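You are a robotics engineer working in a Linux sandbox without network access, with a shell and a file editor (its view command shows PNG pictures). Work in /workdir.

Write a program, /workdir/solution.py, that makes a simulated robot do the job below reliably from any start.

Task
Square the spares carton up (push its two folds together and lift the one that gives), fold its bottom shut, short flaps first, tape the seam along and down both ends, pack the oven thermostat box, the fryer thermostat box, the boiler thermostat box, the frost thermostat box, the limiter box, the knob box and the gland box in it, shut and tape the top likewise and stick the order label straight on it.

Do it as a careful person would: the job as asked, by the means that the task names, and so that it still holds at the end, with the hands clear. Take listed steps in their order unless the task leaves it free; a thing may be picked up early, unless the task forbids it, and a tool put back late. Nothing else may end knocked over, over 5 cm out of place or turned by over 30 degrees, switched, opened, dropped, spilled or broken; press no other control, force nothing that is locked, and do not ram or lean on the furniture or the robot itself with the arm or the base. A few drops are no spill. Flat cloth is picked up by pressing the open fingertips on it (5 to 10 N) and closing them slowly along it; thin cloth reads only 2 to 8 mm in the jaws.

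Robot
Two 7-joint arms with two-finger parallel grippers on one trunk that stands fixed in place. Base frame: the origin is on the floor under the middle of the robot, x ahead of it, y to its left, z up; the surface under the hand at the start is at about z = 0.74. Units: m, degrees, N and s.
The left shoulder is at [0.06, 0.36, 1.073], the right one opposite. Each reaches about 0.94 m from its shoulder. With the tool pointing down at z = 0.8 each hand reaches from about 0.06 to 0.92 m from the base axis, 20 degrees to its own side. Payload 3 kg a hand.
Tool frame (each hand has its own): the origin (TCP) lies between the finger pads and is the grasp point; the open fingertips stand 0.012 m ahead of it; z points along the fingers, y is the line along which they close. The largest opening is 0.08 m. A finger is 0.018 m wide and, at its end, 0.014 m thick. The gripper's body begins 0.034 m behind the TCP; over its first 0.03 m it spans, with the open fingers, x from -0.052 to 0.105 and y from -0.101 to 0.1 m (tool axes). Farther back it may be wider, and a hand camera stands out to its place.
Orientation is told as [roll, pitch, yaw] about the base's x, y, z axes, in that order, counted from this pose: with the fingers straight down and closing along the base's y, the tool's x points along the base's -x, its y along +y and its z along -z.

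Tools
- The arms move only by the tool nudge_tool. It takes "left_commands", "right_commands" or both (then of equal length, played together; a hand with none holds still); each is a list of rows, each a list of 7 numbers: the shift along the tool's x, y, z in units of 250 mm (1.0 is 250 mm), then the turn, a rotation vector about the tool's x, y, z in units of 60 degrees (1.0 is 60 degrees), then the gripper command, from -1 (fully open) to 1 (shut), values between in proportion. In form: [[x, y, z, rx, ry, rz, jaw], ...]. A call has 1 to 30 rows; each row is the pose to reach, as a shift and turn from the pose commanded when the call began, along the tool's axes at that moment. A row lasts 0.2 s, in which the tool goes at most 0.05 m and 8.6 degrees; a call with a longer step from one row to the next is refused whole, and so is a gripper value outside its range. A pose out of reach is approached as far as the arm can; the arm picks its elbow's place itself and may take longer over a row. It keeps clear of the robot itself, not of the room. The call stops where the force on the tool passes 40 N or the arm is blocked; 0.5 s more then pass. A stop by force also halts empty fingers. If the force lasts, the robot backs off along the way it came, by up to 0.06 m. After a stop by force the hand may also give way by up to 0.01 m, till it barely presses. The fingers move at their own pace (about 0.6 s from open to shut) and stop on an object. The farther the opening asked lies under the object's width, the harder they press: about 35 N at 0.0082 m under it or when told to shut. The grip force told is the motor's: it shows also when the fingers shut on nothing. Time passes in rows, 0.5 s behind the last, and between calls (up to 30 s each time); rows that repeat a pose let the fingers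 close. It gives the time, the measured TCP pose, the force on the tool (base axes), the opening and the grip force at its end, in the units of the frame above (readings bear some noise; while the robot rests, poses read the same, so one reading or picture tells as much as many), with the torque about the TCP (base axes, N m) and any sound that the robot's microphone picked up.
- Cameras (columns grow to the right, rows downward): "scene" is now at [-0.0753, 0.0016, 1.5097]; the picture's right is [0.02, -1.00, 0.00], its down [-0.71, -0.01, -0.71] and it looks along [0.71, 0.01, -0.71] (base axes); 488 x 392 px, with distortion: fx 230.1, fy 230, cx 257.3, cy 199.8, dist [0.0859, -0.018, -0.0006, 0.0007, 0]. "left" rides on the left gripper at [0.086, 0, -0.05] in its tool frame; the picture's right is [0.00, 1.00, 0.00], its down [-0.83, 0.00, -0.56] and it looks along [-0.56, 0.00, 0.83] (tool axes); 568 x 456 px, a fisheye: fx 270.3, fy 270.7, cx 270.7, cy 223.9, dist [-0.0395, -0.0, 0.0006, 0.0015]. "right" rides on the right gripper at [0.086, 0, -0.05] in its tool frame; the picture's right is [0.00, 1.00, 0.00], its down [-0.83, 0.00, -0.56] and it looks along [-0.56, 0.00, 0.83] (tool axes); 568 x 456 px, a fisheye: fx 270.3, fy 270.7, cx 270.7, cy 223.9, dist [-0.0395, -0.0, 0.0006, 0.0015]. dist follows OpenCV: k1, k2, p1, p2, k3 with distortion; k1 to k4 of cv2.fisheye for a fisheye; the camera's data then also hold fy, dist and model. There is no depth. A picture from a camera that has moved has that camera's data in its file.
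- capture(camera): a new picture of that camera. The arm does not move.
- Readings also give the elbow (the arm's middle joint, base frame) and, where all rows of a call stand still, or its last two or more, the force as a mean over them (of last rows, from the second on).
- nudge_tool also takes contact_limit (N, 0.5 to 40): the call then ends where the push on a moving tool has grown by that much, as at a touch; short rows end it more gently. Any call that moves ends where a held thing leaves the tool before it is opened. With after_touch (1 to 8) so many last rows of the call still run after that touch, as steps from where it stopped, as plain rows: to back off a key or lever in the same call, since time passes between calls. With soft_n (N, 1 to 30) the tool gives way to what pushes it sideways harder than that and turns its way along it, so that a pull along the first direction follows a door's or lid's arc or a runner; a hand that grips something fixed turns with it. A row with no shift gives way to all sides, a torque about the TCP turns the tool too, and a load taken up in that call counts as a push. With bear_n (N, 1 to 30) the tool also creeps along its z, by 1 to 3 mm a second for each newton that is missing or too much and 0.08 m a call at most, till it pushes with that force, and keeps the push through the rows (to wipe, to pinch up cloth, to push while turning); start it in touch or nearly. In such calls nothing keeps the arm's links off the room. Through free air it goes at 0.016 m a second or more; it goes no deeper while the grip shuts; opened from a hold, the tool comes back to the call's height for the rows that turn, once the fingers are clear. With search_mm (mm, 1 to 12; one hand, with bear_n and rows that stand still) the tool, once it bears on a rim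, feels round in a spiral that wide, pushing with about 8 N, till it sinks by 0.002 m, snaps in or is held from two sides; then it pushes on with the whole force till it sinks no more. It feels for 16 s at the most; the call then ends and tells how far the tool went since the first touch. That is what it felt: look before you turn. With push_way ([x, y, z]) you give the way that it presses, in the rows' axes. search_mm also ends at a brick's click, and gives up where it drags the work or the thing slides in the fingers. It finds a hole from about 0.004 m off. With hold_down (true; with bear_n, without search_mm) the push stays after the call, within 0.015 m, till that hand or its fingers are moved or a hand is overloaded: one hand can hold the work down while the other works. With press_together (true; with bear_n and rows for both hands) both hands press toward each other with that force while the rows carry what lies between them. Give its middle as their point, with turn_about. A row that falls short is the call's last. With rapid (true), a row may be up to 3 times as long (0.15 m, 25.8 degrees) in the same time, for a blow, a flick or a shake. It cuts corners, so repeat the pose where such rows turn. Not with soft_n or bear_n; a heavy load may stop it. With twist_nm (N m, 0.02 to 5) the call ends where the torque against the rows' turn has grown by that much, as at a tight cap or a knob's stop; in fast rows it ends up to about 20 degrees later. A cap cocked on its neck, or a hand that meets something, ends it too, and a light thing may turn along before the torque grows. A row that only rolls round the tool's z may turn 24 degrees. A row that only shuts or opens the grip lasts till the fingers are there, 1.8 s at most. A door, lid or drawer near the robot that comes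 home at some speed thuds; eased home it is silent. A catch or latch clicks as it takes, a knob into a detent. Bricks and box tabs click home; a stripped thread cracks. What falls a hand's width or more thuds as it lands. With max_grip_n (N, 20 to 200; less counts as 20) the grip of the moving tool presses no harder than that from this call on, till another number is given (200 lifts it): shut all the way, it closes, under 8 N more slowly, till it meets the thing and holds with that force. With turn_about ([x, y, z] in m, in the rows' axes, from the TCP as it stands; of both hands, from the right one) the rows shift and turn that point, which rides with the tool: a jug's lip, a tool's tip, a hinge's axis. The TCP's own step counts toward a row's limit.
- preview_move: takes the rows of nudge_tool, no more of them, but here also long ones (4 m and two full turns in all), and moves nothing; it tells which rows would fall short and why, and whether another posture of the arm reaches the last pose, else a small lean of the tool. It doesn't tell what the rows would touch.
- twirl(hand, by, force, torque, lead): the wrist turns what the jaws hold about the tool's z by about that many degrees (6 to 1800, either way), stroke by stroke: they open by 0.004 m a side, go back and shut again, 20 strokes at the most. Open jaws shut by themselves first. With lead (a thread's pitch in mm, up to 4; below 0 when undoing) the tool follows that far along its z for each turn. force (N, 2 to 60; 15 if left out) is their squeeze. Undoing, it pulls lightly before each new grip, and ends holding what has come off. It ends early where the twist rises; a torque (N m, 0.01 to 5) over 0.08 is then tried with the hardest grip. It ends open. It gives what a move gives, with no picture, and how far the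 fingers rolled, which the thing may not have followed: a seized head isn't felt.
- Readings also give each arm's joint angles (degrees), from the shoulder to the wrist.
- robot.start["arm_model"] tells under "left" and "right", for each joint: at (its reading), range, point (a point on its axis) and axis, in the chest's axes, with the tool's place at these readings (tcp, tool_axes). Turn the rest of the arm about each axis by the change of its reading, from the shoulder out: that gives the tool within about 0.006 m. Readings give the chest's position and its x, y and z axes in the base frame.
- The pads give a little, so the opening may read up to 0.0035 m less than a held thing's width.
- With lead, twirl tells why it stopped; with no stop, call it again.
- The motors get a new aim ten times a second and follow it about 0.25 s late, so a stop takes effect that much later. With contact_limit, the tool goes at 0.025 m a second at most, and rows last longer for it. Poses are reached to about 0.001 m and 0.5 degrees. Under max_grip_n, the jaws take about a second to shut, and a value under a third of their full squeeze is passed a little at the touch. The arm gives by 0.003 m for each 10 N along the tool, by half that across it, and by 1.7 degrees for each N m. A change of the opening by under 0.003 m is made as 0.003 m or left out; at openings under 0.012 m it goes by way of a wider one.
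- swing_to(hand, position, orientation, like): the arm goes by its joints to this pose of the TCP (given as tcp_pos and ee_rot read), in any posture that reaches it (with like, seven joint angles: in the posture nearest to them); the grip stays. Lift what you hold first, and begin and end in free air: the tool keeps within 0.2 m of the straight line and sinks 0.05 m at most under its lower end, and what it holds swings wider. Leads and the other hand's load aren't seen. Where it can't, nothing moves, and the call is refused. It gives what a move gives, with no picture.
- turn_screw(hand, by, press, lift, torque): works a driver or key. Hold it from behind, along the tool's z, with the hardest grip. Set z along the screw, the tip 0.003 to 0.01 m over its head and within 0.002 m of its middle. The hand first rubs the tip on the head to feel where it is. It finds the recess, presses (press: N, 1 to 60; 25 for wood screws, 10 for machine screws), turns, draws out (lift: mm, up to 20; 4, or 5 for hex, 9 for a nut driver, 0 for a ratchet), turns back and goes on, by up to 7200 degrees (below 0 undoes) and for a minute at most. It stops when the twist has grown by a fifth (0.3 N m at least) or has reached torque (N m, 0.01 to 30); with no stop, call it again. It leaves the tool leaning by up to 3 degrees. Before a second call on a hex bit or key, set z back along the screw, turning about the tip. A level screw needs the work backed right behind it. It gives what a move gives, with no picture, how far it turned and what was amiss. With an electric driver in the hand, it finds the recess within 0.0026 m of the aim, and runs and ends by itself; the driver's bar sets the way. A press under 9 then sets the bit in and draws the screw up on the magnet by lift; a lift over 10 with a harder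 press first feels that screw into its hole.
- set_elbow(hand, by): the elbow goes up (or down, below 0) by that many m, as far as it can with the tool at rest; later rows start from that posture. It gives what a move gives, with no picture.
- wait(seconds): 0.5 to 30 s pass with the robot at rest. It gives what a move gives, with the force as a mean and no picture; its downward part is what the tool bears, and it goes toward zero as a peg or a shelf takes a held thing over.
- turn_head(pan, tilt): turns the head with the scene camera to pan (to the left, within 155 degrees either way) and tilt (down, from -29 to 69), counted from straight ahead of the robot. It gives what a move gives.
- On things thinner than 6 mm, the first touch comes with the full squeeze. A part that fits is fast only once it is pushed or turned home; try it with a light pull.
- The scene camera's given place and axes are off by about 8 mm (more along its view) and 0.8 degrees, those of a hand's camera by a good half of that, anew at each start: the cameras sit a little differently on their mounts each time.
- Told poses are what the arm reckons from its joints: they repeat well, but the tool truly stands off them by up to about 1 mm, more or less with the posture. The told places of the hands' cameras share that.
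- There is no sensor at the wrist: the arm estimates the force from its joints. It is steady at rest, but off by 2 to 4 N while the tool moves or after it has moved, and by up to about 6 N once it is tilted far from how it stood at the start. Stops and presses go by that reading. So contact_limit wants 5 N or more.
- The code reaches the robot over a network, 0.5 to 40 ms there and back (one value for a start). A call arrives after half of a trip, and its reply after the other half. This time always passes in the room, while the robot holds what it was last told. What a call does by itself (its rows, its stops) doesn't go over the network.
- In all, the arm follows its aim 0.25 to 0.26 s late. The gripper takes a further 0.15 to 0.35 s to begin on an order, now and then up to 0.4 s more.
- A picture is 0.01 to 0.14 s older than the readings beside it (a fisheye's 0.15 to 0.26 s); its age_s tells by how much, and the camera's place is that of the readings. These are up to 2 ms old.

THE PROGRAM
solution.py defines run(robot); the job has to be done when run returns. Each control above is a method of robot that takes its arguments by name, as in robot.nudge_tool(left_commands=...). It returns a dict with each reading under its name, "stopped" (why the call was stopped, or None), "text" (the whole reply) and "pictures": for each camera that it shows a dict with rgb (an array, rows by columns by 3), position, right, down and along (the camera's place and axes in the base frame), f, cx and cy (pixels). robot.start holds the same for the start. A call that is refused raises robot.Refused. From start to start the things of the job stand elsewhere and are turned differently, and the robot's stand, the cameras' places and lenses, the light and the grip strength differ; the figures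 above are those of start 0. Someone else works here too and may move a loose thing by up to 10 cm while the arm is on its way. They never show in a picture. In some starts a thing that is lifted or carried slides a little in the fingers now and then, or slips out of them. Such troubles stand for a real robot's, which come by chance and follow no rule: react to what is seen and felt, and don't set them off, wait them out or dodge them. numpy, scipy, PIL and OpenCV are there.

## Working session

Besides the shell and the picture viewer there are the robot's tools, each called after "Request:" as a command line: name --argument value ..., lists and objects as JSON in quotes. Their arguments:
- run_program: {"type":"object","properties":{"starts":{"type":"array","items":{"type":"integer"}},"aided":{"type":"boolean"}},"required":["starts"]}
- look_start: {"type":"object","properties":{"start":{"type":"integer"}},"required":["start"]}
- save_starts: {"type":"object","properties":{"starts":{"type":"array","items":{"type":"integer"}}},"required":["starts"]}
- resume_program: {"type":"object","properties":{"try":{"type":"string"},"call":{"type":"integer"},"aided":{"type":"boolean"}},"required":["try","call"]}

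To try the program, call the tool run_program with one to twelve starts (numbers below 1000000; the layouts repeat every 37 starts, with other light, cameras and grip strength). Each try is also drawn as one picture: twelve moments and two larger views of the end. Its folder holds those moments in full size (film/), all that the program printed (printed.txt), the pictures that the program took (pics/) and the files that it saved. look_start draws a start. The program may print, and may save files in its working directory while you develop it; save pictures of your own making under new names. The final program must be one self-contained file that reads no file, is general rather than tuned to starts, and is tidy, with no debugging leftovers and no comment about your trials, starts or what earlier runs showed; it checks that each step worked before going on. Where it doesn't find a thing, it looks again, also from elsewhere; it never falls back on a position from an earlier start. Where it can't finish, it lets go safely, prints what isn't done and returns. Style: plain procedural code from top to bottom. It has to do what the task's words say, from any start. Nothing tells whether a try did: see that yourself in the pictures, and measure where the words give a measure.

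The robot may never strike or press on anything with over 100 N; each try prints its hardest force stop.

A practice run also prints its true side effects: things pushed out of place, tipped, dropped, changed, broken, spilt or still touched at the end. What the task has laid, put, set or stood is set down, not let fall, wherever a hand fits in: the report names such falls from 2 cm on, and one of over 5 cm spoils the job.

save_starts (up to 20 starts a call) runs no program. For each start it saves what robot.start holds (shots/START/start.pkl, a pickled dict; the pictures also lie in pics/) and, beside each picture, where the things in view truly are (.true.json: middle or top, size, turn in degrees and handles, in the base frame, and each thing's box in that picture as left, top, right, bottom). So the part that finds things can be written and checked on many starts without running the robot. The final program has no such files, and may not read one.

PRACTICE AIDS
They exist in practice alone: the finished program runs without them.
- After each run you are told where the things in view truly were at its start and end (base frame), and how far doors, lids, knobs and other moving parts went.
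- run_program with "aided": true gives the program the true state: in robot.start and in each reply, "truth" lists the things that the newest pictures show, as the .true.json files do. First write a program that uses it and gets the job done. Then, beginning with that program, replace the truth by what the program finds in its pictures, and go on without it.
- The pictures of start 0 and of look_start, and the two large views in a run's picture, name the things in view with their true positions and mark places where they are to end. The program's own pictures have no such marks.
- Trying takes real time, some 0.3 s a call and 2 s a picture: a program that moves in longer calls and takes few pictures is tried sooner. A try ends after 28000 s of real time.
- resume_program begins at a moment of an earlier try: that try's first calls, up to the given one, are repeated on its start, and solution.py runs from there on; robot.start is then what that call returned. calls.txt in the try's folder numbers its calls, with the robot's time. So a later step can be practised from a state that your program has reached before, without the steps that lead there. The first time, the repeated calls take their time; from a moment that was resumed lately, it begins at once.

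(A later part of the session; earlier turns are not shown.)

```bash
cd /workdir/dev; cat pack.py label.py; cat aid.py | head -120
```

```text
# ---------------------------------------------------------------- the boxes

BITE, HOVER = 0.005, 0.09  # depth of a grip; distance of the last look
# Places in the carton: the row, the hand's tilt (to reach toward the left end), and how far along it goes in and sets down.
SLOTS = (1, 30, 0.033, 0.047), (-1, 30, 0.033, 0.047), (1, 0, 0, -0.017), (-1, 0, 0, -0.017)
Grasp = namedtuple('Grasp', 'hand turn lean skew spare offset')


def hand_points(width):
    """Points on the outside of a hand, in its tool frame."""
    fingers = [(x, side * (width / 2 + y), z) for x in (-0.009, 0.009) for side in (-1, 1)
               for y, z in ((0, 0.012), (0.014, 0.012), (0.015, -0.01), (0.022, -0.03))]
    palm = [(side * x, y, z) for side in (-1, 1) for x, z in ((0.022, -0.034), (0.032, -0.1)) for y in np.linspace(-0.1, 0.1, 9)]
    fittings = [(x, y, z) for x in (-0.052, 0.07, 0.108) for y in (-0.02, 0.02) for z in (-0.046, -0.088)]
    wrist = [(0.055 * cos(a), 0.055 * sin(a), z) for a in range(0, 360, 45) for z in (-0.12, -0.2)]
    return np.array(fingers + palm + fittings + wrist)


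def clearance(points, blocks):
    """The least gap between these points and the table or the blocks."""
    gaps = [points[:, 2].min() - TABLE]
    for block in blocks:
        local = np.abs((points - at(block.centre, TABLE)) @ rot(Z, block.yaw))
        gaps.append((local - A(0.5, 0.5, 1) * block.size).max(axis=1).min())
    return min(gaps)


def span(box, grasp):
    """How wide a box is between the jaws."""
    return box.size[0 if grasp.turn % 180 else 1] / cos(grasp.skew) + 0.018 * abs(sin(grasp.skew))


def grasp_pose(box, grasp):
    """The pose and the opening with which the hand comes to a box."""
    yaw = box.yaw + grasp.turn + grasp.skew
    R = rot(way(yaw - 90), grasp.lean) @ upright(yaw)
    depth = 0.01 if grasp.lean else BITE
    return at(box.centre, TABLE + box.size[2] - depth) - grasp.offset * way(yaw), R, min(0.08, span(box, grasp) + grasp.spare)


def can_grasp(box, grasp, blocks):
    p, R, width = grasp_pose(box, grasp)
    side = SIDE[grasp.hand]
    arm = p - A(0.06, 0.36 * side, 1.073)
    if not -228 < side * split(grasp.hand, R)[1] < 95 or np.linalg.norm(arm - 0.22 * R[:, 2]) > 0.84:
        return False
    points = np.vstack([hand_points(width) - back * Z for back in (0, 0.03, 0.06, HOVER)]) @ R.T + p
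    farther = p + 0.005 * unit(at(arm, 0))
    return clearance(points, blocks) > grasp.spare / 5 and all(posture(grasp.hand, farther + up * Z, R) is not None for up in (0, 0.1))


def packing_grasps(box):
    """Upright grasps across the narrow side, off its middle by as much as the hand needs in the carton."""
    turns = sorted((-90, 90), key=lambda turn: abs(near(box.yaw + turn, -60) + 60))
    return [Grasp('left', turn, 0, 0, spare, box.size[1] / 2 - 0.023) for spare in (0.018, 0.01) for turn in turns]


def any_grasps(box):
    """Every way to pick a box up, the surest first."""
    hands = [hand for hand in SIDE if hand == 'left' or (box.centre[1] < 0.1 and S.top is None)]
    grasps = [Grasp(*choice) for choice in product(hands, (-90, 90, 0, 180), (0, 15, -15, 28, -28, 33, -45, 45, -56, 56),
                                                   (0, 12, -12, 24, -24), (0.018, 0.008, 0.004), (0, 0.011, -0.011))]
    tight = {g: min(g.spare, 0.08 - span(box, g)) for g in grasps}
    return sorted((g for g in grasps if tight[g] > 0.0035 and not (g.skew and g.offset)), key=lambda g: (
        abs(g.lean) + 1.5 * abs(g.skew) + 70 * (g.hand == 'right') + 4000 * (0.018 - tight[g]) + 2000 * abs(g.offset)))


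def first_grasp(box, grasps, blocks):
    return next((grasp for grasp in grasps if can_grasp(box, grasp, blocks)), None)


def packing_carton():
    return Block(S.centre if S.top else S.spot, 0, (2 * WIDE + 0.04, 2 * LONG + 0.02, 0.195))


def beside(name):
    return [box for other, box in S.boxes.items() if other != name]


def plan_move(name, obstacles, barred):
    """A grasp and a free place from which the box can be packed, or None. Barred are discs to stay out of."""
    box, others = S.boxes[name], beside(name)
    grid = [A(x, y, 0) for x in np.arange(S.corner[0] + 0.06, 0.82, 0.02) for y in np.arange(S.corner[1] - 0.06, 0.2, -0.02)]

    def room(p):
        return min([0.12] + [np.linalg.norm(p - other.centre) for other in others] + [np.linalg.norm(p - q) - r + 0.12 for q, r in barred])

    places = sorted((p for p in grid if room(p) > 0.09), key=lambda p: 0.01 * np.linalg.norm(p - A(0.62, 0.42, 0)) - room(p))
    for grasp in islice((g for g in any_grasps(box) if can_grasp(box, g, others + obstacles)), 6):
        for p, facing in product(places, (-90, -60, -30, 0, -120, -150, 180, 30, 60)):
            moved = Block(p, facing - grasp.turn, box.size)
            if can_grasp(moved, grasp._replace(skew=0), others + obstacles) and first_grasp(moved, packing_grasps(moved), others + [packing_carton()]):
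                return grasp, moved
    return None


def holds_box(hand):
    return S.jaw[hand] == 0 and opening(hand) > 0.024


def pick(name, grasp):
    """Come up to a box, look once more and take it; False if it lies otherwise than was thought."""
    hand, box = grasp.hand, S.boxes[name]
    p, R, width = grasp_pose(box, grasp)
    over(hand, p - HOVER * R[:, 2], R, width)
    go(**{hand: (p - HOVER * R[:, 2], R)}, step=0.03, hold=1)
    share, seen = box_in(look(hand), name, around(box.centre, 0.13))
    chk_box(name, share, seen, 0.002)  #DEV
    need(share > 0.5, f'the {name} box is not where it was')
    seen = S.boxes[name] = seen._replace(yaw=near(seen.yaw, box.yaw, 90 if seen.size[1] - seen.size[0] < 0.003 else 180))
    if np.linalg.norm(seen.centre - box.centre) > 0.01 or abs(seen.yaw - box.yaw) > 10 or not np.allclose(seen.size, box.size, atol=0.003):
        return False
    p, R, width = grasp_pose(seen, grasp)
    go(**{hand: (p - 0.03 * R[:, 2], R)}, step=0.015)
    go(**{hand: (p, R)}, step=0.006, hold=1, options={'contact_limit': 10})
    grip(hand, 0, 2, max_grip_n=20)
    print('   gripped', name, opening(hand), S.reply['clock'])  #DEV
    need(-0.009 < opening(hand) - box.size[0 if grasp.turn % 180 else 1] < 0.016, f'the {name} box is not in the jaws')
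    shift(hand, 0.06 * Z, step=0.015)
    return True


def lower(hand, most):
    """Go down until what is held touches."""
    with suppress(Trouble):
        shift(hand, -most * Z, step=0.002, options={'contact_limit': 8})


def set_down(name, grasp, place):
    """Put the held box on the table."""
    hand, (p, R, width) = grasp.hand, grasp_pose(place, grasp._replace(skew=0))
    over(hand, p, R)
    go(**{hand: (p + 0.016 * Z, R)}, step=0.02)
    lower(hand, 0.018)
    st('placed')  #DEV
    grip(hand, width, max_grip_n=200)
    shift(hand, 0.06 * Z, step=0.015)
    S.boxes[name] = place


def stow(name, grasp):
    """Set the held box down on a free place in the carton, else on a pile that leaves it room under the flaps."""
    need(see_carton(look('right', 'scene')) is not None, 'the carton is not where it was')
    width, _, height = S.boxes[name].size
    slot = S.piles.index(0) if 0 in S.piles else min((0, 3, 2, 1), key=lambda slot: max(0.09, S.piles[slot] + height))
    hand, along, (row, tilt, middle, end) = grasp.hand, way(near(S.yaw, 90, 180)), SLOTS[slot]
    across = row * np.cross(along, Z)
    R = rot(np.cross(along, Z), tilt) @ upright(azimuth(across))

    def inside(s, z):
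        return at(S.centre + 0.028 * across + s * along, z), R

    low = TABLE + 2 * CARD + S.piles[slot] + width / 2 * sin(tilt) + (height - BITE) * cos(tilt)
    over(hand, *inside(middle, ABOVE), swivel=40)
    try:
        go(**{hand: [inside(middle, ABOVE), inside(middle, low + 0.06), inside(end, low + 0.014)]}, step=0.02)
    except Trouble:
        if pose(hand)[0][2] > low + 0.03:
            S.piles[slot] += 0.04 * (holds_box(hand) and pose(hand)[0][2] < low + 0.07)  # something lies there already
            raise
    lower(hand, S.aim[hand][0][2] - low + 0.003)
    st('set'); print('   set', opening(hand), round(pose(hand)[0][2] - low, 4), bool(S.reply['stopped']))  #DEV
    grip(hand, width + 0.01, max_grip_n=200)
    del S.boxes[name]
    S.piles[slot] += height
    shift(hand, -0.012 * R[:, 2], step=0.004, jaws={hand: width + (0.024 if tilt else 0.01)})
    shift(hand, -0.018 * R[:, 2], step=0.006)
    go(**{hand: [inside(middle, low + 0.06), inside(middle, ABOVE)]}, step=0.03)
    show_boxes()  #DEV


def transfer(name, grasp, put, *where):
    """Pick a box up and put it somewhere. After a mishap it is put back if it is still held, and else looked for."""
    hand = grasp.hand
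    if hand == 'right':
        park()
    try:
        if pick(name, grasp):
            put(name, grasp, *where)
    except Trouble as trouble:
        print(f'The {name} box: {trouble}')
        if holds_box(hand):
            go(**{hand: (at(S.aim[hand][0], ABOVE), S.aim[hand][1])}, step=0.02)
            set_down(name, grasp, S.boxes[name])
        elif S.top and clearance(at(pose(hand)[0], 0.85)[None], [packing_carton()]) < 0:
            S.boxes.pop(name, None)
            with suppress(Trouble):  # unless it is seen on the table, it lies in the carton
                find_boxes([name], 0.8)
        else:
            grip(hand, 0.08 if S.jaw[hand] == 0 else S.jaw[hand], max_grip_n=200)
            if hand == 'right':
                park()
            find_boxes([name])
    if hand == 'right':
        park()


def clear_away():
    """Move the boxes that are in the way of the carton or out of an upright hand's reach."""
    middle, yaw = at(S.flat, 0), S.flat[2]
    obstacles, barred = [Block(middle, yaw, (0.41, 0.275, 0.016))], [(S.spot, 0.265), (middle - 0.205 * way(yaw), 0.09)]

    def in_the_way(box):
        return any(np.linalg.norm(box.centre - q) < r - 0.02 for q, r in barred)

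    for _ in range(5):
        for name in sorted(S.boxes, key=lambda name: np.linalg.norm(S.boxes[name].centre - S.spot)):
            box = S.boxes[name]
            if in_the_way(box) or not first_grasp(box, packing_grasps(box), [packing_carton()]):
                plan = plan_move(name, obstacles, barred)
                print('   move', name, plan and (tuple(plan[0]), mm(plan[1].centre), plan[1].yaw))  #DEV
                if plan:
                    transfer(name, plan[0], set_down, plan[1])


def pack(name):
    """Put one box into the carton, if need be by way of another place."""
    for _ in range(8):
        box = S.boxes[name]
        grasp = first_grasp(box, packing_grasps(box), beside(name) + [packing_carton()])
        if grasp:
            transfer(name, grasp, stow)
        else:
            plan = plan_move(name, [packing_carton()], [(S.centre, 0.265)])
            need(plan, f'the {name} box cannot be reached')
            print('   move', name, tuple(plan[0]))  #DEV
            transfer(name, plan[0], set_down, plan[1])
        if name not in S.boxes:
            return
    raise Trouble(f'the {name} box could not be picked up')


# ---------------------------------------------------------------- the label

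LABEL_GRIP = A(-0.052, -0.030, 0)  # where it is pinched, from its middle


def sideways(heading, dip):
    """Tool axes of a hand that points along heading, dip degrees down, and closes from above and below."""
    z, x = way(heading) * cos(dip) - Z * sin(dip), way(heading + 90)
    return np.column_stack([x, np.cross(z, x), z])


def take_label():
    """Pinch the corner that stands out from the feeder and peel the label off."""
    centre, heading = S.label = find_on_right('label', label_in, look_down('right', *S.label, 0.98))
    R, p = sideways(heading + 75, 33), at(centre, LABEL_Z + 0.005) + rot(Z, heading) @ LABEL_GRIP
    before = p - 0.04 * way(heading + 75)
    go(right=[(at(S.aim['right'][0], 1.02), S.aim['right'][1]), (at(before, 1.0), R)], jaws={'right': 0.03})
    settle('right')
    go(right=(before, R), step=0.03)
    go(right=(p, R), step=0.01, hold=1)
    lb('in')  #DEV
    grip('right', 0, 3, max_grip_n=20)
    lb('shut')  #DEV
    go(right=[(p + 0.035 * Z, R), (p + 0.105 * Z + 0.02 * way(heading), R), (p + 0.145 * Z + 0.02 * way(heading), R)], step=0.005)
    lb('up')  #DEV


def on_flap_middle(x, y, z):
    """A point counted from the middle of the right top flap, x along the seam."""
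    return at(S.centre, S.top) + rot(Z, near(S.yaw, 0, 180)) @ A(x, y - WIDE / 2, z)


def lay_label():
    """Lower the label until its far end lies on the right flap; lift and turn it until it is seen to lie straight."""
    heading, target = near(S.yaw, 0, 180) - 2.3, on_flap_middle(0.003, 0.005, 0)  # it swings left as it is let go
    p, R = on_flap_middle(0.003, 0.006, 0.022) + rot(Z, heading) @ LABEL_GRIP, sideways(heading + 74, 0)
    go(right=[(at(S.aim['right'][0], 1.0), S.aim['right'][1]), (at(p - 0.12 * R[:, 2], 1.0), R)])
    settle('right')
    go(right=(p + 0.05 * Z, R), step=0.03)
    over('left', on_flap_middle(0.05, 0.03, 0), upright(heading), height=1.06)
    for _ in range(4):
        go(right=[(p + 0.03 * Z, R), (p, R)], step=0.005, hold=2)
        seen = label_in(look('left'), S.top + 0.006, around(target, 0.08), 0.016)
        need(seen, 'the label is not in the fingers')
        print('   laid', mm(seen[0] - target), round(seen[1] - heading, 1))  #DEV
        if abs(heading - seen[1]) < 1.5 and np.linalg.norm((target - seen[0])[:2]) < 0.005:
            return
        shift('right', 0.03 * Z, step=0.005)
        turn = rot(Z, heading - seen[1])
        p, R = at(target + turn @ (p - seen[0]), p[2]), turn @ R
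    go(right=[(p + 0.03 * Z, R), (p, R)], step=0.005, hold=2)


def let_label_go():
    """Hold the label's far half down with two fingertips and draw the other hand off it."""
    (p, R), heading = S.aim['right'], near(S.yaw, 0, 180)
    P = leaning(way(heading - 90), 25)

    def thumb(z):
        return touching(on_flap_middle(0.03, 0.013, z), P, -0.009)

    go(left=[(on_flap_middle(0.03, 0.1, 0.2), S.aim['left'][1]), thumb(0.1)], jaws={'left': 0.025})
    settle('left')
    go(left=thumb(0.02), step=0.02)
    go(left=thumb(-0.003), step=0.005, hold=1)
    lb('pressed')  #DEV
    grip('right', 0.013)
    go(right=(p + 0.006 * Z, R), jaws={'right': 0.02}, hold=3)
    lb('open')  #DEV
    go(right=(p + 0.008 * Z - 0.036 * R[:, 2], R), step=0.004)
    lb('out')  #DEV
    go(right=[(p + up * Z - back * R[:, 2], R) for up, back in ((0.04, 0.06), (0.14, 0.16))], step=0.03)
    shift('left', 0.03 * Z, step=0.01)


def label_on_carton():
    find_carton()
    return label_in(look_down('left', S.centre - 0.04 * X, 0, 1.05), S.top, around(S.centre, 0.1))


def press_label(centre, heading):
    """Press the label on along its middle and then along its sides; wiping would drag the carton."""
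    def spot(x, z):
        return at(centre + x * way(heading), S.top + z), upright(heading)

    go(left=spot(0.046, 0.04), jaws={'left': 0})
    for width, direction in ((0, -1), (0.04, 1)):
        dabs = product(direction * np.linspace(-0.044, 0.044, 5), (0.02, 0.016, 0.012, 0.009, 0.009, 0.02, 0.02))
        go(left=[spot(*dab) for dab in dabs], jaws={'left': width}, step=0.024)


import pickle, traceback
OUT = open('log.txt', 'w')
_print = print
def print(*a):
    _print(*a, file=OUT, flush=True)
    if a and not str(a[0]).startswith((' ', '=')): _print(*a)
LOG, TRUE, TAG, QUIET, LOUD = [], {}, [""], True, ("end", "taped", "flipped", "done", "turned")
def aided(): return 'truth' in S.robot.start
def record(camera, reply):
    import sys
    t = reply.get('truth') or []
    if isinstance(t, dict): t = t.get('things', t)
    if getattr(S, 'stamp', None) != round(S.reply['clock'], 1): TRUE.clear(); S.stamp = round(S.reply['clock'], 1)
    TRUE.update({x['name']: x for x in t}); f = sys._getframe(2)
    while f.f_code.co_name in ('look', 'look_down', '<listcomp>'): f = f.f_back
    LOG.append({'cam': camera, 'tag': TAG[0] or f.f_code.co_name, 'pic': reply['pictures'][camera], 'truth': t, 'pose': {h: pose(h) for h in SIDE}, 'open': {h: opening(h) for h in SIDE}, 'state': state(), 'call': S.robot.n}); TAG[0] = ''
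def picture(camera, tag): TAG[0] = tag; record(camera, S.robot.capture(camera=camera))
def dump(): pickle.dump(LOG, open('log.pkl', 'wb'))
def mm(v): return '[' + ' '.join(f'{1000 * x:.0f}' for x in v) + ']'
def qq(): return 'qL' + str(np.round(S.reply['left_joint angles']).astype(int)).replace('  ', ' ') + ' qR' + str(np.round(S.reply['right_joint angles']).astype(int)).replace('  ', ' ')
def angles():
    a = {''.join(w[0] for w in n[14:].split()): t['now'] for n, t in TRUE.items() if n.startswith('spares carton') and 'now' in t}
    a['th'] = a.get('lw') or a.get('rw') or 180 - a.get('bw', 180)
    return a
def st(tag, which=''):
    if QUIET and tag not in LOUD: return
    TRUE.clear(); picture('scene', tag)
    g = lambda v: '[' + ' '.join(f'{x:.0f}' for x in v) + ']'
    a = angles(); c = TRUE.get('spares carton inside', {}); f = TRUE.get('spares carton', {})
    print('  ', tag, 'F', g(S.reply['left_ft_force']), g(S.reply['right_ft_force']), 'lag', mm(lag('left')), mm(lag('right')), f"th={a['th']:.0f}",
          ' '.join(f'{k}={a[k]:.0f}' for k in ([n + which + 'f' for n in 'lrfb'] if which else []) if k in a), mm(c.get('top', f.get('centre', []))), c.get('yaw', f.get('yaw')))
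def true_carton():
    th = angles()['th'] or 90
    if 'spares carton inside' in TRUE:
        c = TRUE['spares carton inside']; up = 1 if c['top'][2] > 0.85 else -1; u = way(c['yaw']); n = up * np.cross(Z, u)
        return at(A(*c['top']) - 0.085 * n + 0.085 * (cos(th) * u + sin(th) * n), 0), c['yaw'], th
    c = TRUE['spares carton']; up = 1 if c['centre'][2] > 0.84 else -1; u = way(c['yaw']); n = up * np.cross(Z, u)
    return at(A(*c['centre']) + 0.002 * n + 0.085 * (cos(th) * u + sin(th) * n), 0), c['yaw'], th
def chk_carton(f):
    out = f'   carton {mm(S.centre[:2] - S.spot[:2])} {near(S.yaw, 45, 180):.1f} sk{f.values[3]:.0f} {f.share:.2f}'
    if 'spares carton inside' in TRUE or 'spares carton' in TRUE:
        c, yaw, th = true_carton(); out += f' err {mm(S.centre[:2] - c[:2])} {near(S.yaw - yaw, 0, 180):.1f}'
    print(out)
def chk_flat():
    c = TRUE.get('spares carton inside'); out = f'   flat {mm(S.flat[:2])} {S.flat[2]:.1f}'
    if c: u = way(c['yaw']); out += f" err {mm(S.flat[:2] - (A(*c['top']) + 0.045 * np.cross(Z, u) + 0.085 * u)[:2])} {S.flat[2] - c['yaw']:.1f}"
    print(out)
def chk_flaps(an):
    a = angles(); print('   flaps', np.round(an), {k: round(v) for k, v in a.items() if k[1:] == 'bt'[S.top < 0.9] + 'f'})
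def chk_box(name, share, b, tol):
    t = TRUE.get(name + ' box')
    if b is None: print('   BOX', name, 'none'); return
    d, a = (b.centre[:2] - t['centre'][:2], near(b.yaw - t['yaw'], 0, 90 if name == 'knob' else 180)) if t else (np.zeros(2), 0)
    if share < 0.7 or np.abs(d).max() > tol or abs(a) > 3 or b.size != BOXES[name][1:]: print('   BOX', name, f'{share:.2f}', mm(b.centre[:2]), 'err', mm(d), f'{a:.0f}', b.size != BOXES[name][1:], t and t['tilt'], len(LOG) - 1)
def chk_gun(f):
    t = TRUE.get('red tape gun'); print('   gun', mm(f.values[:2]), f'{f.values[2]:.1f} {f.share:.2f}', t and ('err ' + mm(f.values[:2] - (A(*t['centre']) + rot(Z, t['yaw']) @ A(-0.042, -0.017, 0))[:2]) + f" {f.values[2] - t['yaw']:.1f}"))
def chk_label(f):
    t = TRUE.get('order label'); print('   label', mm(f.values[:2]), f'{f.values[2]:.1f} {f.share:.2f}', t and ('err ' + mm(f.values[:2] - t['centre'][:2]) + f" {near(f.values[2] - t['yaw'] - 90, 0, 180):.1f}"))
def snap(tag, cam):
    if not aided(): return
    TRUE.clear(); picture(cam, tag); gun_truth(tag)
def gun_truth(tag):
    t = TRUE.get('red tape gun'); p, R = pose('right')
    if t and tag.startswith('gun'): print('  ', tag, mm(BRACE @ R.T @ (t['centre'] - p)), t['yaw'], t['tilt'], opening('right'))
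def show_boxes():
    if len(S.boxes) in (0, 3):
        TRUE.clear(); picture('left', 'inside')
        print('  ', ' '.join(f"{k[:3]}{mm(t['centre'] - S.centre)}{near(t['yaw'], 90, 180):.0f}/{t['tilt']}" for k, t in TRUE.items() if k.endswith(' box') and np.linalg.norm(at(t['centre'], 0) - S.centre) < 0.14))
def lb(tag):
    pass
def finale():
    TRUE.clear(); picture('scene', 'final')
    over('left', at(S.centre + A(0.2, 0.1, 0), 0), upright(-30), height=1.0); picture('left', 'final'); park()
    if aided():
        c, yaw, th = true_carton(); t = TRUE.get('order label') or next((x for e in LOG[::-1] for x in e['truth'] if x['name'] == 'order label'))
        print('   FINAL label', mm(rot(Z, -near(yaw, 0, 180)) @ (t['centre'] - c)), near(t['yaw'] - 90 - yaw, 0, 180), t['tilt'], 'troubles', getattr(S, 'troubles', 0), 't', round(S.reply['clock']), 'calls', S.robot.n)
class Count:
    def __init__(s, robot, n): s.r, s.n = robot, n
    def __getattr__(s, k):
        v = getattr(s.r, k)
        if k in ('start', 'Refused'): return v
        def f(**a):
            out = v(**a); s.n += 1; return out
        return f
KEYS = ('mounts', 'corner', 'flat', 'spot', 'centre', 'yaw', 'top', 'gun', 'label', 'boxes', 'piles', 'home', 'armed')
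def state():
    import copy
    d = {k: copy.deepcopy(getattr(S, k)) for k in KEYS}; d['boxes'] = {k: tuple(b) for k, b in d['boxes'].items()}; return d
STAGES = {}
def dev_stage(index):
    if index == FROM and STATE:
        for k, v in pickle.loads(STATE).items(): setattr(S, k, v)
        S.boxes = {k: Block(*b) for k, b in S.boxes.items()}
    if FROM <= index <= UNTIL:
        print('==', index, STEPS[index][0], 'call', S.robot.n, 't', round(S.reply['clock'])); STAGES[index] = S.robot.n, pickle.dumps(state()); pickle.dump(STAGES, open('stages.pkl', 'wb'))
    return FROM <= index < UNTIL
def dev_trouble(e):
    print('   TROUBLE call', S.robot.n, 't', round(S.reply['clock']), [f'{f.name}:{f.lineno}' for f in traceback.extract_tb(e.__traceback__)][1:-2], qq()); picture('scene', 'trouble')
    S.troubles = getattr(S, 'troubles', 0) + 1
    if S.troubles > PATIENCE: raise SystemExit
```

```bash
cd /workdir/dev; cat tp.py; cat m.py; cat lg.sh sm.sh; ls /workdir | head -30; ls /workdir/tries | tail -8
```

```text
import re, glob, sys
for f in [f for a in sys.argv[1:] for f in sorted(glob.glob(f'/workdir/runs/{a}_*/log.txt'))]:
    s = open(f).read()
    for blk in s.split('   gun gripped')[1:]:
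        g = re.search(r'gun start \[(\S+) (\S+) (\S+)\]', blk); sl = re.search(r'slide \[(\S+)', blk); F = re.search(r'force (\S+)', blk)
        rows = [(list(map(float, a.split())), list(map(float, b.split())), float(o), list(map(float, l.split())), h) for a, b, o, l, h in re.findall(r'^   \[([^\]]*)\] \[([^\]]*)\] (\S+) \[([^\]]*)\] ?(.*)$', blk, re.M)]
        if not rows or not g: continue
        top = [r for r in rows if r[1][0] == 10 and r[0][0] > -120]; near = [r for r in rows if r[1][0] == 96]
        print(f.split('/')[-2][:3] + '/' + f.split('start')[1][:-8].ljust(3), 'F', F[1][:2], 'x', g[1], 'sl', sl[1].rjust(2), 'free', rows[0][3][2], 'top', *[r[3][2] for r in top], 'wall', rows[1][0][0], 'near', near and near[-1][0][0], 'cut', *[f'{r[1][0]:.0f}' for r in rows if 'snap' in r[4]], 'last', rows[-3][1][0])
#!/usr/bin/env python3
# m.py [RUN FROM [UNTIL [PATIENCE]]] : dev build, resuming at a stage of an earlier run ('-' = from the start)
import sys, pickle, glob
a = sys.argv[1:] + [None] * 4; FROM, UNTIL, PAT = int(a[1] or 0), int(a[2] or 9), int(a[3] or 4); CALL, STATE = 0, None
if a[0] and a[0] != '-':
    CALL, STATE = pickle.load(open(sorted(glob.glob(f'/workdir/runs/{a[0]}*/stages.pkl'), key=len)[0], 'rb'))[FROM]; print('call', CALL)
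src = ''.join(open('/workdir/dev/' + f + '.py').read() for f in 'core aid vision see job pack gun label steps main'.split())
open('/workdir/solution.py', 'w').write(src + f'FROM, UNTIL, PATIENCE, CALL, STATE = {FROM}, {UNTIL}, {PAT}, {CALL}, {STATE!r}\n')
compile(src, 'solution', 'exec')
#!/bin/bash
d=$(ls -d /workdir/runs/*/ | sort | tail -1); [ -n "$1" ] && d=$(ls -d /workdir/runs/$1*/ | head -1)
sed 's/ tilt 90//; s/; the commanded pose is now the measured one//; s/ (the readings are from after the stop)//' $d/log.txt | cut -c1-170
#!/bin/bash
# sm.sh RUN : compact summary of all starts of a run
for d in $(ls -d /workdir/runs/$1_start*/ | sort -V); do echo -n "$(basename $d): "
awk '/^   touch/{printf "t%.1f ",$2*1000} /^   strain/{printf "s%.0f ",$2*1000} /^   folds/{printf "f%s ",$2} /^   force/{printf "F%.0f ",$2} /^   slide/{gsub(/[\[\]]/,""); printf "sl%s/%s ",$2,$4} /^   laid/{gsub(/[\[\]]/,""); printf "laid%s,%s,%s ",$2,$3,$5} /^   aside/{if($2>0)printf "aside%s ",$2} /^   cameras/{printf "c%s ",$2} /FINAL/{sub(/.*FINAL label/,""); printf "%s",$0} END{print ""}' $d/log.txt
grep -E "TROUBLE|BOX.*(none|True)" $d/log.txt | sed 's/ qL.*//' | cut -c1-150 | head -${2:-4}; done
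dev
pics
runs
shots
solution.py
start0
viewls: cannot access '/workdir/tries': No such file or directory
```

```bash
cd /workdir/dev; for r in 107_start24 107_start27 107_start31; do echo "== $r"; ./lg.sh $r | grep -E "^   \[|whole|slide|force" | cut -c1-120 | head -50; done | head -120
```

```text
== 107_start24
The gland box: stopped in row 5 (left hand): the force on the tool changed by as much as was asked; the commanded pose n
   force 33.7
   [154. -52.] [3. 0.] 0.0221 [ 0.2 -0.2  0.2]  | 20 60 -1 46 77 66 78
   slide [1 -0] 0.73
   [154. -52.] [3. 0.] 0.0221 [ 0.4 -0.3  0.4]  | 20 60 -1 45 77 66 78
   [116. -52.] [3. 0.] 0.0224 [-2.   0.3 -1.1] rip | 23 48 -3 65 82 63 68
   [116.  -8.] [3. 0.] 0.0224 [-1.9  1.   0.3] rip | 23 45 -4 64 80 64 72
   [112.   7.] [10.  0.] 0.0221 [ 0.7  0.1 -3. ] rip | 24 37 -2 75 82 61 64
   [110.   7.] [10.  0.] 0.0221 [ 0.3  0.2 -4.8]  | 24 36 -2 76 82 61 64
   [54.  7.] [10.  0.] 0.0221 [ 0.4  0.7 -4.9] rip, rip | 25 26 0 91 85 57 58
   [-116.    7.] [10.  0.] 0.0221 [ 0.9  0.4 -4.6] rip, rip, rip | 29 2 5 124 96 49 48
   [-142.    1.] [96.  0.] 0.0221 [ 0.2 -0.3 -0.1]  | 34 6 18 159 160 77 -92
   [-142.   -6.] [96.  0.] 0.0221 [0.1 0.  0.5]  | 34 8 18 159 159 79 -94
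   [-138.   -6.] [96.  0.] 0.0221 [0.9 0.3 0.5]  | 34 9 17 159 159 79 -94
   [-138.  -35.] [96.  0.] 0.0221 [0.4 0.9 0.2]  | 33 15 16 157 157 83 -97
   [-138.  -49.] [96.  0.] 0.0221 [0.7 0.4 0.1]  | 33 18 16 156 157 85 -98
   [-138.  -51.] [62.  0.] 0.0221 [ 0.3 -0.7  0.5]  | 31 -4 18 152 150 54 -48
   [-138.  -52.] [48.  0.] 0.0221 [ 0.4 -0.5  0.2]  | 30 -6 16 147 138 46 -24
   [-138.  -52.] [44.  0.] 0.0221 [ 0.4 -0.3  0.8] snap, rip | 30 -5 16 146 134 46 -17
   [-138.  -53.] [40.  0.] 0.0221 [ 0.7 -0.1  0.1] snap | 30 -5 15 144 130 44 -10
   [-184.  -53.] [40.  0.] 0.0221 [-0.2 -0.4  0.7]  | 32 -10 17 149 136 44 -11
   [-169.   30.] [8. 0.] 0.0221 [0.1 0.3 0.7]  | 28 -6 9 130 96 48 52
   whole False
   force 33.7
   [154. -52.] [3. 0.] 0.0221 [0.2 0.7 1. ]  | 19 59 2 48 74 65 77
   slide [1 -1] 0.52
   [154. -52.] [3. 0.] 0.0221 [0.3 0.  0.7]  | 19 59 2 47 74 65 78
   [116. -52.] [3. 0.] 0.0224 [-2.4  1.4 -0.1] rip | 19 47 4 66 77 60 68
   [116.  -8.] [3. 0.] 0.0228 [-2.1  0.9  0.3] rip | 19 45 4 65 75 62 72
   [112.   7.] [10.  0.] 0.0221 [ 0.4  0.1 -3.1] rip | 19 36 5 76 78 58 64
   [110.   7.] [10.  0.] 0.0221 [ 0.3  0.2 -4.9]  | 19 36 6 76 78 58 64
   [54.  7.] [10.  0.] 0.0221 [ 0.3  0.8 -5.2] rip, rip | 19 26 7 91 82 55 58
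   [-116.    7.] [10.  0.] 0.0221 [ 0.2  1.1 -4.8] rip, rip, rip | 21 1 13 124 96 49 48
   [-142.    1.] [96.  0.] 0.0221 [0.1 0.4 0.1]  | 23 7 29 159 160 77 -93
   [-142.   -6.] [96.  0.] 0.0221 [ 0.4 -0.6  0.2]  | 23 9 29 159 159 78 -95
   [-138.   -6.] [96.  0.] 0.0221 [0.1 0.1 0.3]  | 22 9 28 158 159 78 -95
   [-136.   -6.] [96.  0.] 0.0221 [ 0.  -0.2 -0.2]  | 22 9 28 158 158 78 -95
   [-134.   -6.] [96.  0.] 0.0221 [ 1.3 -0.3  0.6] rip | 22 10 28 158 158 78 -95
   [-134.  -35.] [96.  0.] 0.0221 [ 1.4 -0.5  0.2] rip | 25 16 24 157 156 81 -98
   [-134.  -49.] [96.  0.] 0.0221 [ 1.4 -0.   1. ] rip | 25 20 24 156 155 83 -100
   [-136.  -51.] [62.  0.] 0.0221 [ 0.4  0.1 -0.1]  | 22 -4 27 152 150 54 -46
   [-136.  -52.] [48.  0.] 0.0221 [0.5 0.  0.2]  | 22 -6 25 147 138 47 -23
   [-136.  -52.] [44.  0.] 0.0221 [0.6 0.1 0.3]  | 22 -6 24 145 134 46 -16
   [-136.  -53.] [40.  0.] 0.0221 [ 0.7 -0.2  0.6] snap | 21 -5 23 144 130 45 -8
   [-184.  -53.] [40.  0.] 0.0221 [-0.4 -0.1  0.1]  | 24 -11 26 149 136 44 -10
   [-169.   30.] [8. 0.] 0.0221 [-0.5  0.2  0.4]  | 20 -6 17 130 97 48 52
   whole True
   force 34.1
   [154. -52.] [3. 0.] 0.0221 [ 0.4 -0.7 -1.1]  | 13 68 18 44 62 60 74
   slide [1 -2] 0.6
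== 107_start27
   force 32.1
   [154. -52.] [3. 0.] 0.022 [-0.4 -0.   0.5]  | 20 52 -12 58 85 75 71
   slide [1 2] 0.86
   [154. -52.] [3. 0.] 0.022 [-0.3 -0.2  0.3]  | 20 52 -12 58 85 75 71
   [116. -52.] [3. 0.] 0.0226 [-1.5  0.8 -0.9] rip | 22 42 -11 74 86 72 63
   [116.  -8.] [3. 0.] 0.0227 [-1.3  0.2 -0.3] rip | 22 40 -12 72 84 72 68
   [112.   7.] [10.  0.] 0.022 [ 0.8  0.1 -4.5] rip | 24 32 -11 82 85 69 60
   [54.  7.] [10.  0.] 0.022 [ 0.4  0.4 -4.4] rip, rip | 28 22 -12 98 86 67 55
   [-116.    7.] [10.  0.] 0.022 [ 1.2  0.5 -4.5] rip, rip, rip | 32 -5 -8 131 90 56 47
   [-142.    1.] [96.  0.] 0.022 [0.6 0.2 0.1]  | 33 0 8 170 150 82 -90
   [-142.   -6.] [96.  0.] 0.022 [ 0.6  0.2 -0.2]  | 33 2 8 169 150 84 -91
   [-138.   -6.] [96.  0.] 0.022 [0.1 0.6 0.2]  | 32 2 8 169 149 84 -91
   [-136.   -6.] [96.  0.] 0.022 [ 0.5 -0.3  0.5]  | 32 2 8 168 149 84 -91
   [-134.   -6.] [96.  0.] 0.022 [ 1.1 -0.5  0.1]  | 32 2 8 168 149 84 -91
   [-133.   -6.] [96.  0.] 0.022 [2.7 0.2 0.9] rip | 32 3 8 168 148 84 -91
   [-133.  -35.] [96.  0.] 0.022 [2.6 0.4 0.4] rip | 31 10 7 166 146 89 -95
   [-133.  -49.] [96.  0.] 0.022 [2.6 0.5 0.8] rip | 31 14 6 165 145 91 -96
   [-134.  -51.] [62.  0.] 0.0221 [0.5 0.4 0.3]  | 32 -12 8 162 139 58 -42
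   [-134.  -52.] [48.  0.] 0.0221 [1.1 0.1 0.2]  | 31 -14 5 157 127 52 -19
   [-134.  -52.] [44.  0.] 0.0221 [ 1.3  0.3 -0.1]  | 31 -14 4 155 124 51 -12
   [-134.  -53.] [40.  0.] 0.0221 [ 1.2 -0.1  0.2] snap | 31 -13 4 153 120 51 -5
   [-184.  -53.] [40.  0.] 0.0221 [ 0.5  0.6 -0.2]  | 33 -20 7 160 126 48 -7
   [-169.   30.] [8. 0.] 0.0221 [0.6 0.  0.3]  | 29 -13 -2 137 90 55 52
   whole True
The boiler thermostat box: stopped in row 4 (left hand): the force on the tool changed by as much as was asked; the comm
   force 31.9
   [154. -52.] [3. 0.] 0.022 [ 0.5 -1.3  1.1]  | 11 57 5 60 74 67 65
   slide [-1 3] 0.78
   [154. -52.] [3. 0.] 0.022 [ 0.7 -0.6  0.9]  | 11 57 5 60 74 67 65
   [116. -52.] [3. 0.] 0.0226 [-2.1  0.8  0.4] rip, snap, rip | 12 48 4 75 80 64 57
   [116.  -8.] [3. 0.] 0.0228 [-1.9  0.5  0.7] snap, rip, rip | 12 45 4 75 78 65 61
   [112.   7.] [10.  0.] 0.022 [ 0.5 -0.2 -5.2] rip | 12 37 5 85 81 62 52
   [54.  7.] [10.  0.] 0.022 [ 0.1 -0.1 -5. ] rip, rip | 12 27 7 100 85 60 46
   [-116.    7.] [10.  0.] 0.022 [-0.1  0.7 -4.9] rip, rip, rip | 13 3 12 133 97 57 35
   [-142.    1.] [96.  0.] 0.022 [ 1.3  1.3 -0.3]  | 19 23 17 163 143 92 -104
   [-142.   -6.] [96.  0.] 0.022 [ 0.8  0.8 -0. ]  | 20 26 15 162 143 93 -105
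   [-138.   -6.] [96.  0.] 0.022 [1.6 1.3 0.2]  | 20 26 15 162 142 93 -105
   [-138.  -35.] [96.  0.] 0.022 [ 1.4  1.1 -0.3]  | 20 33 13 159 140 95 -108
   [-138.  -49.] [96.  0.] 0.022 [ 1.5  1.4 -0.2]  | 21 36 12 157 139 96 -109
   [-138.  -51.] [62.  0.] 0.022 [ 0.8  1.3 -0.7]  | 16 5 21 161 142 69 -56
   [-138.  -52.] [48.  0.] 0.022 [ 0.9  0.4 -0.5]  | 15 0 20 157 134 60 -33
   [-138.  -52.] [44.  0.] 0.022 [ 0.6  0.8 -0.3]  | 15 0 20 155 130 59 -26
   [-138.  -53.] [40.  0.] 0.022 [0.3 0.8 0.1]  | 14 0 19 153 127 57 -19
   [-138.  -53.] [37.  0.] 0.022 [ 1.1  1.  -0.3] snap | 14 0 19 152 124 56 -14
   [-184.  -53.] [37.  0.] 0.022 [ 0.8  0.6 -0.1]  | 16 -6 21 158 130 57 -16
   [-169.   30.] [8. 0.] 0.022 [0.8 0.9 0.1]  | 12 -5 15 140 98 57 40
   whole False
   force 32.1
   [154. -52.] [3. 0.] 0.022 [ 0.3 -0.5  1.5]  | 6 59 16 59 66 63 67
   slide [-0 2] 0.8
== 107_start31
   force 43.2
   [154. -52.] [3. 0.] 0.022 [ 0.7 -0.3  0.4]  | 10 51 8 60 70 68 72
   slide [4 1] 0.74
   [154. -52.] [3. 0.] 0.022 [ 0.3 -0.4  0.1]  | 10 52 8 59 70 68 72
   [116. -52.] [3. 0.] 0.0224 [-2.3  1.6 -1.8]  | 9 42 9 75 74 64 63
   [116.  -8.] [3. 0.] 0.0224 [-1.7  1.8  0. ] rip, rip | 9 40 9 74 72 65 68
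   [112.   7.] [10.  0.] 0.022 [-1.8  0.3 -4.9] rip | 10 32 8 83 76 63 59
   [54.  7.] [10.  0.] 0.022 [ 0.4 -0.1 -7.5] rip | 9 22 10 98 80 61 55
   [-116.    7.] [10.  0.] 0.022 [-0.   0.5 -8. ] rip, rip, rip | 11 -5 13 131 91 59 46
   [-142.    1.] [96.  0.] 0.022 [ 0.5 -0.  -0.4]  | 10 -1 30 170 148 83 -89
   [-142.   -6.] [96.  0.] 0.022 [ 1.1 -0.1  0. ]  | 10 2 29 169 148 84 -91
   [-138.   -6.] [96.  0.] 0.022 [ 2.1  0.  -0.2] rip | 10 2 29 169 146 84 -92
   [-138.  -35.] [96.  0.] 0.022 [2.4 0.3 0.1] rip | 9 11 27 167 143 86 -98
   [-138.  -49.] [96.  0.] 0.022 [2.3 0.  0.2] rip | 9 16 26 165 142 87 -101
   [-138.  -51.] [62.  0.] 0.022 [ 1.3  0.5 -0.3]  | 12 -15 28 164 139 62 -39
   [-138.  -52.] [48.  0.] 0.022 [ 0.7  0.1 -0.4]  | 11 -16 25 158 128 56 -16
   [-138.  -52.] [44.  0.] 0.022 [ 0.3  0.2 -0.3]  | 11 -16 24 156 124 55 -10
```

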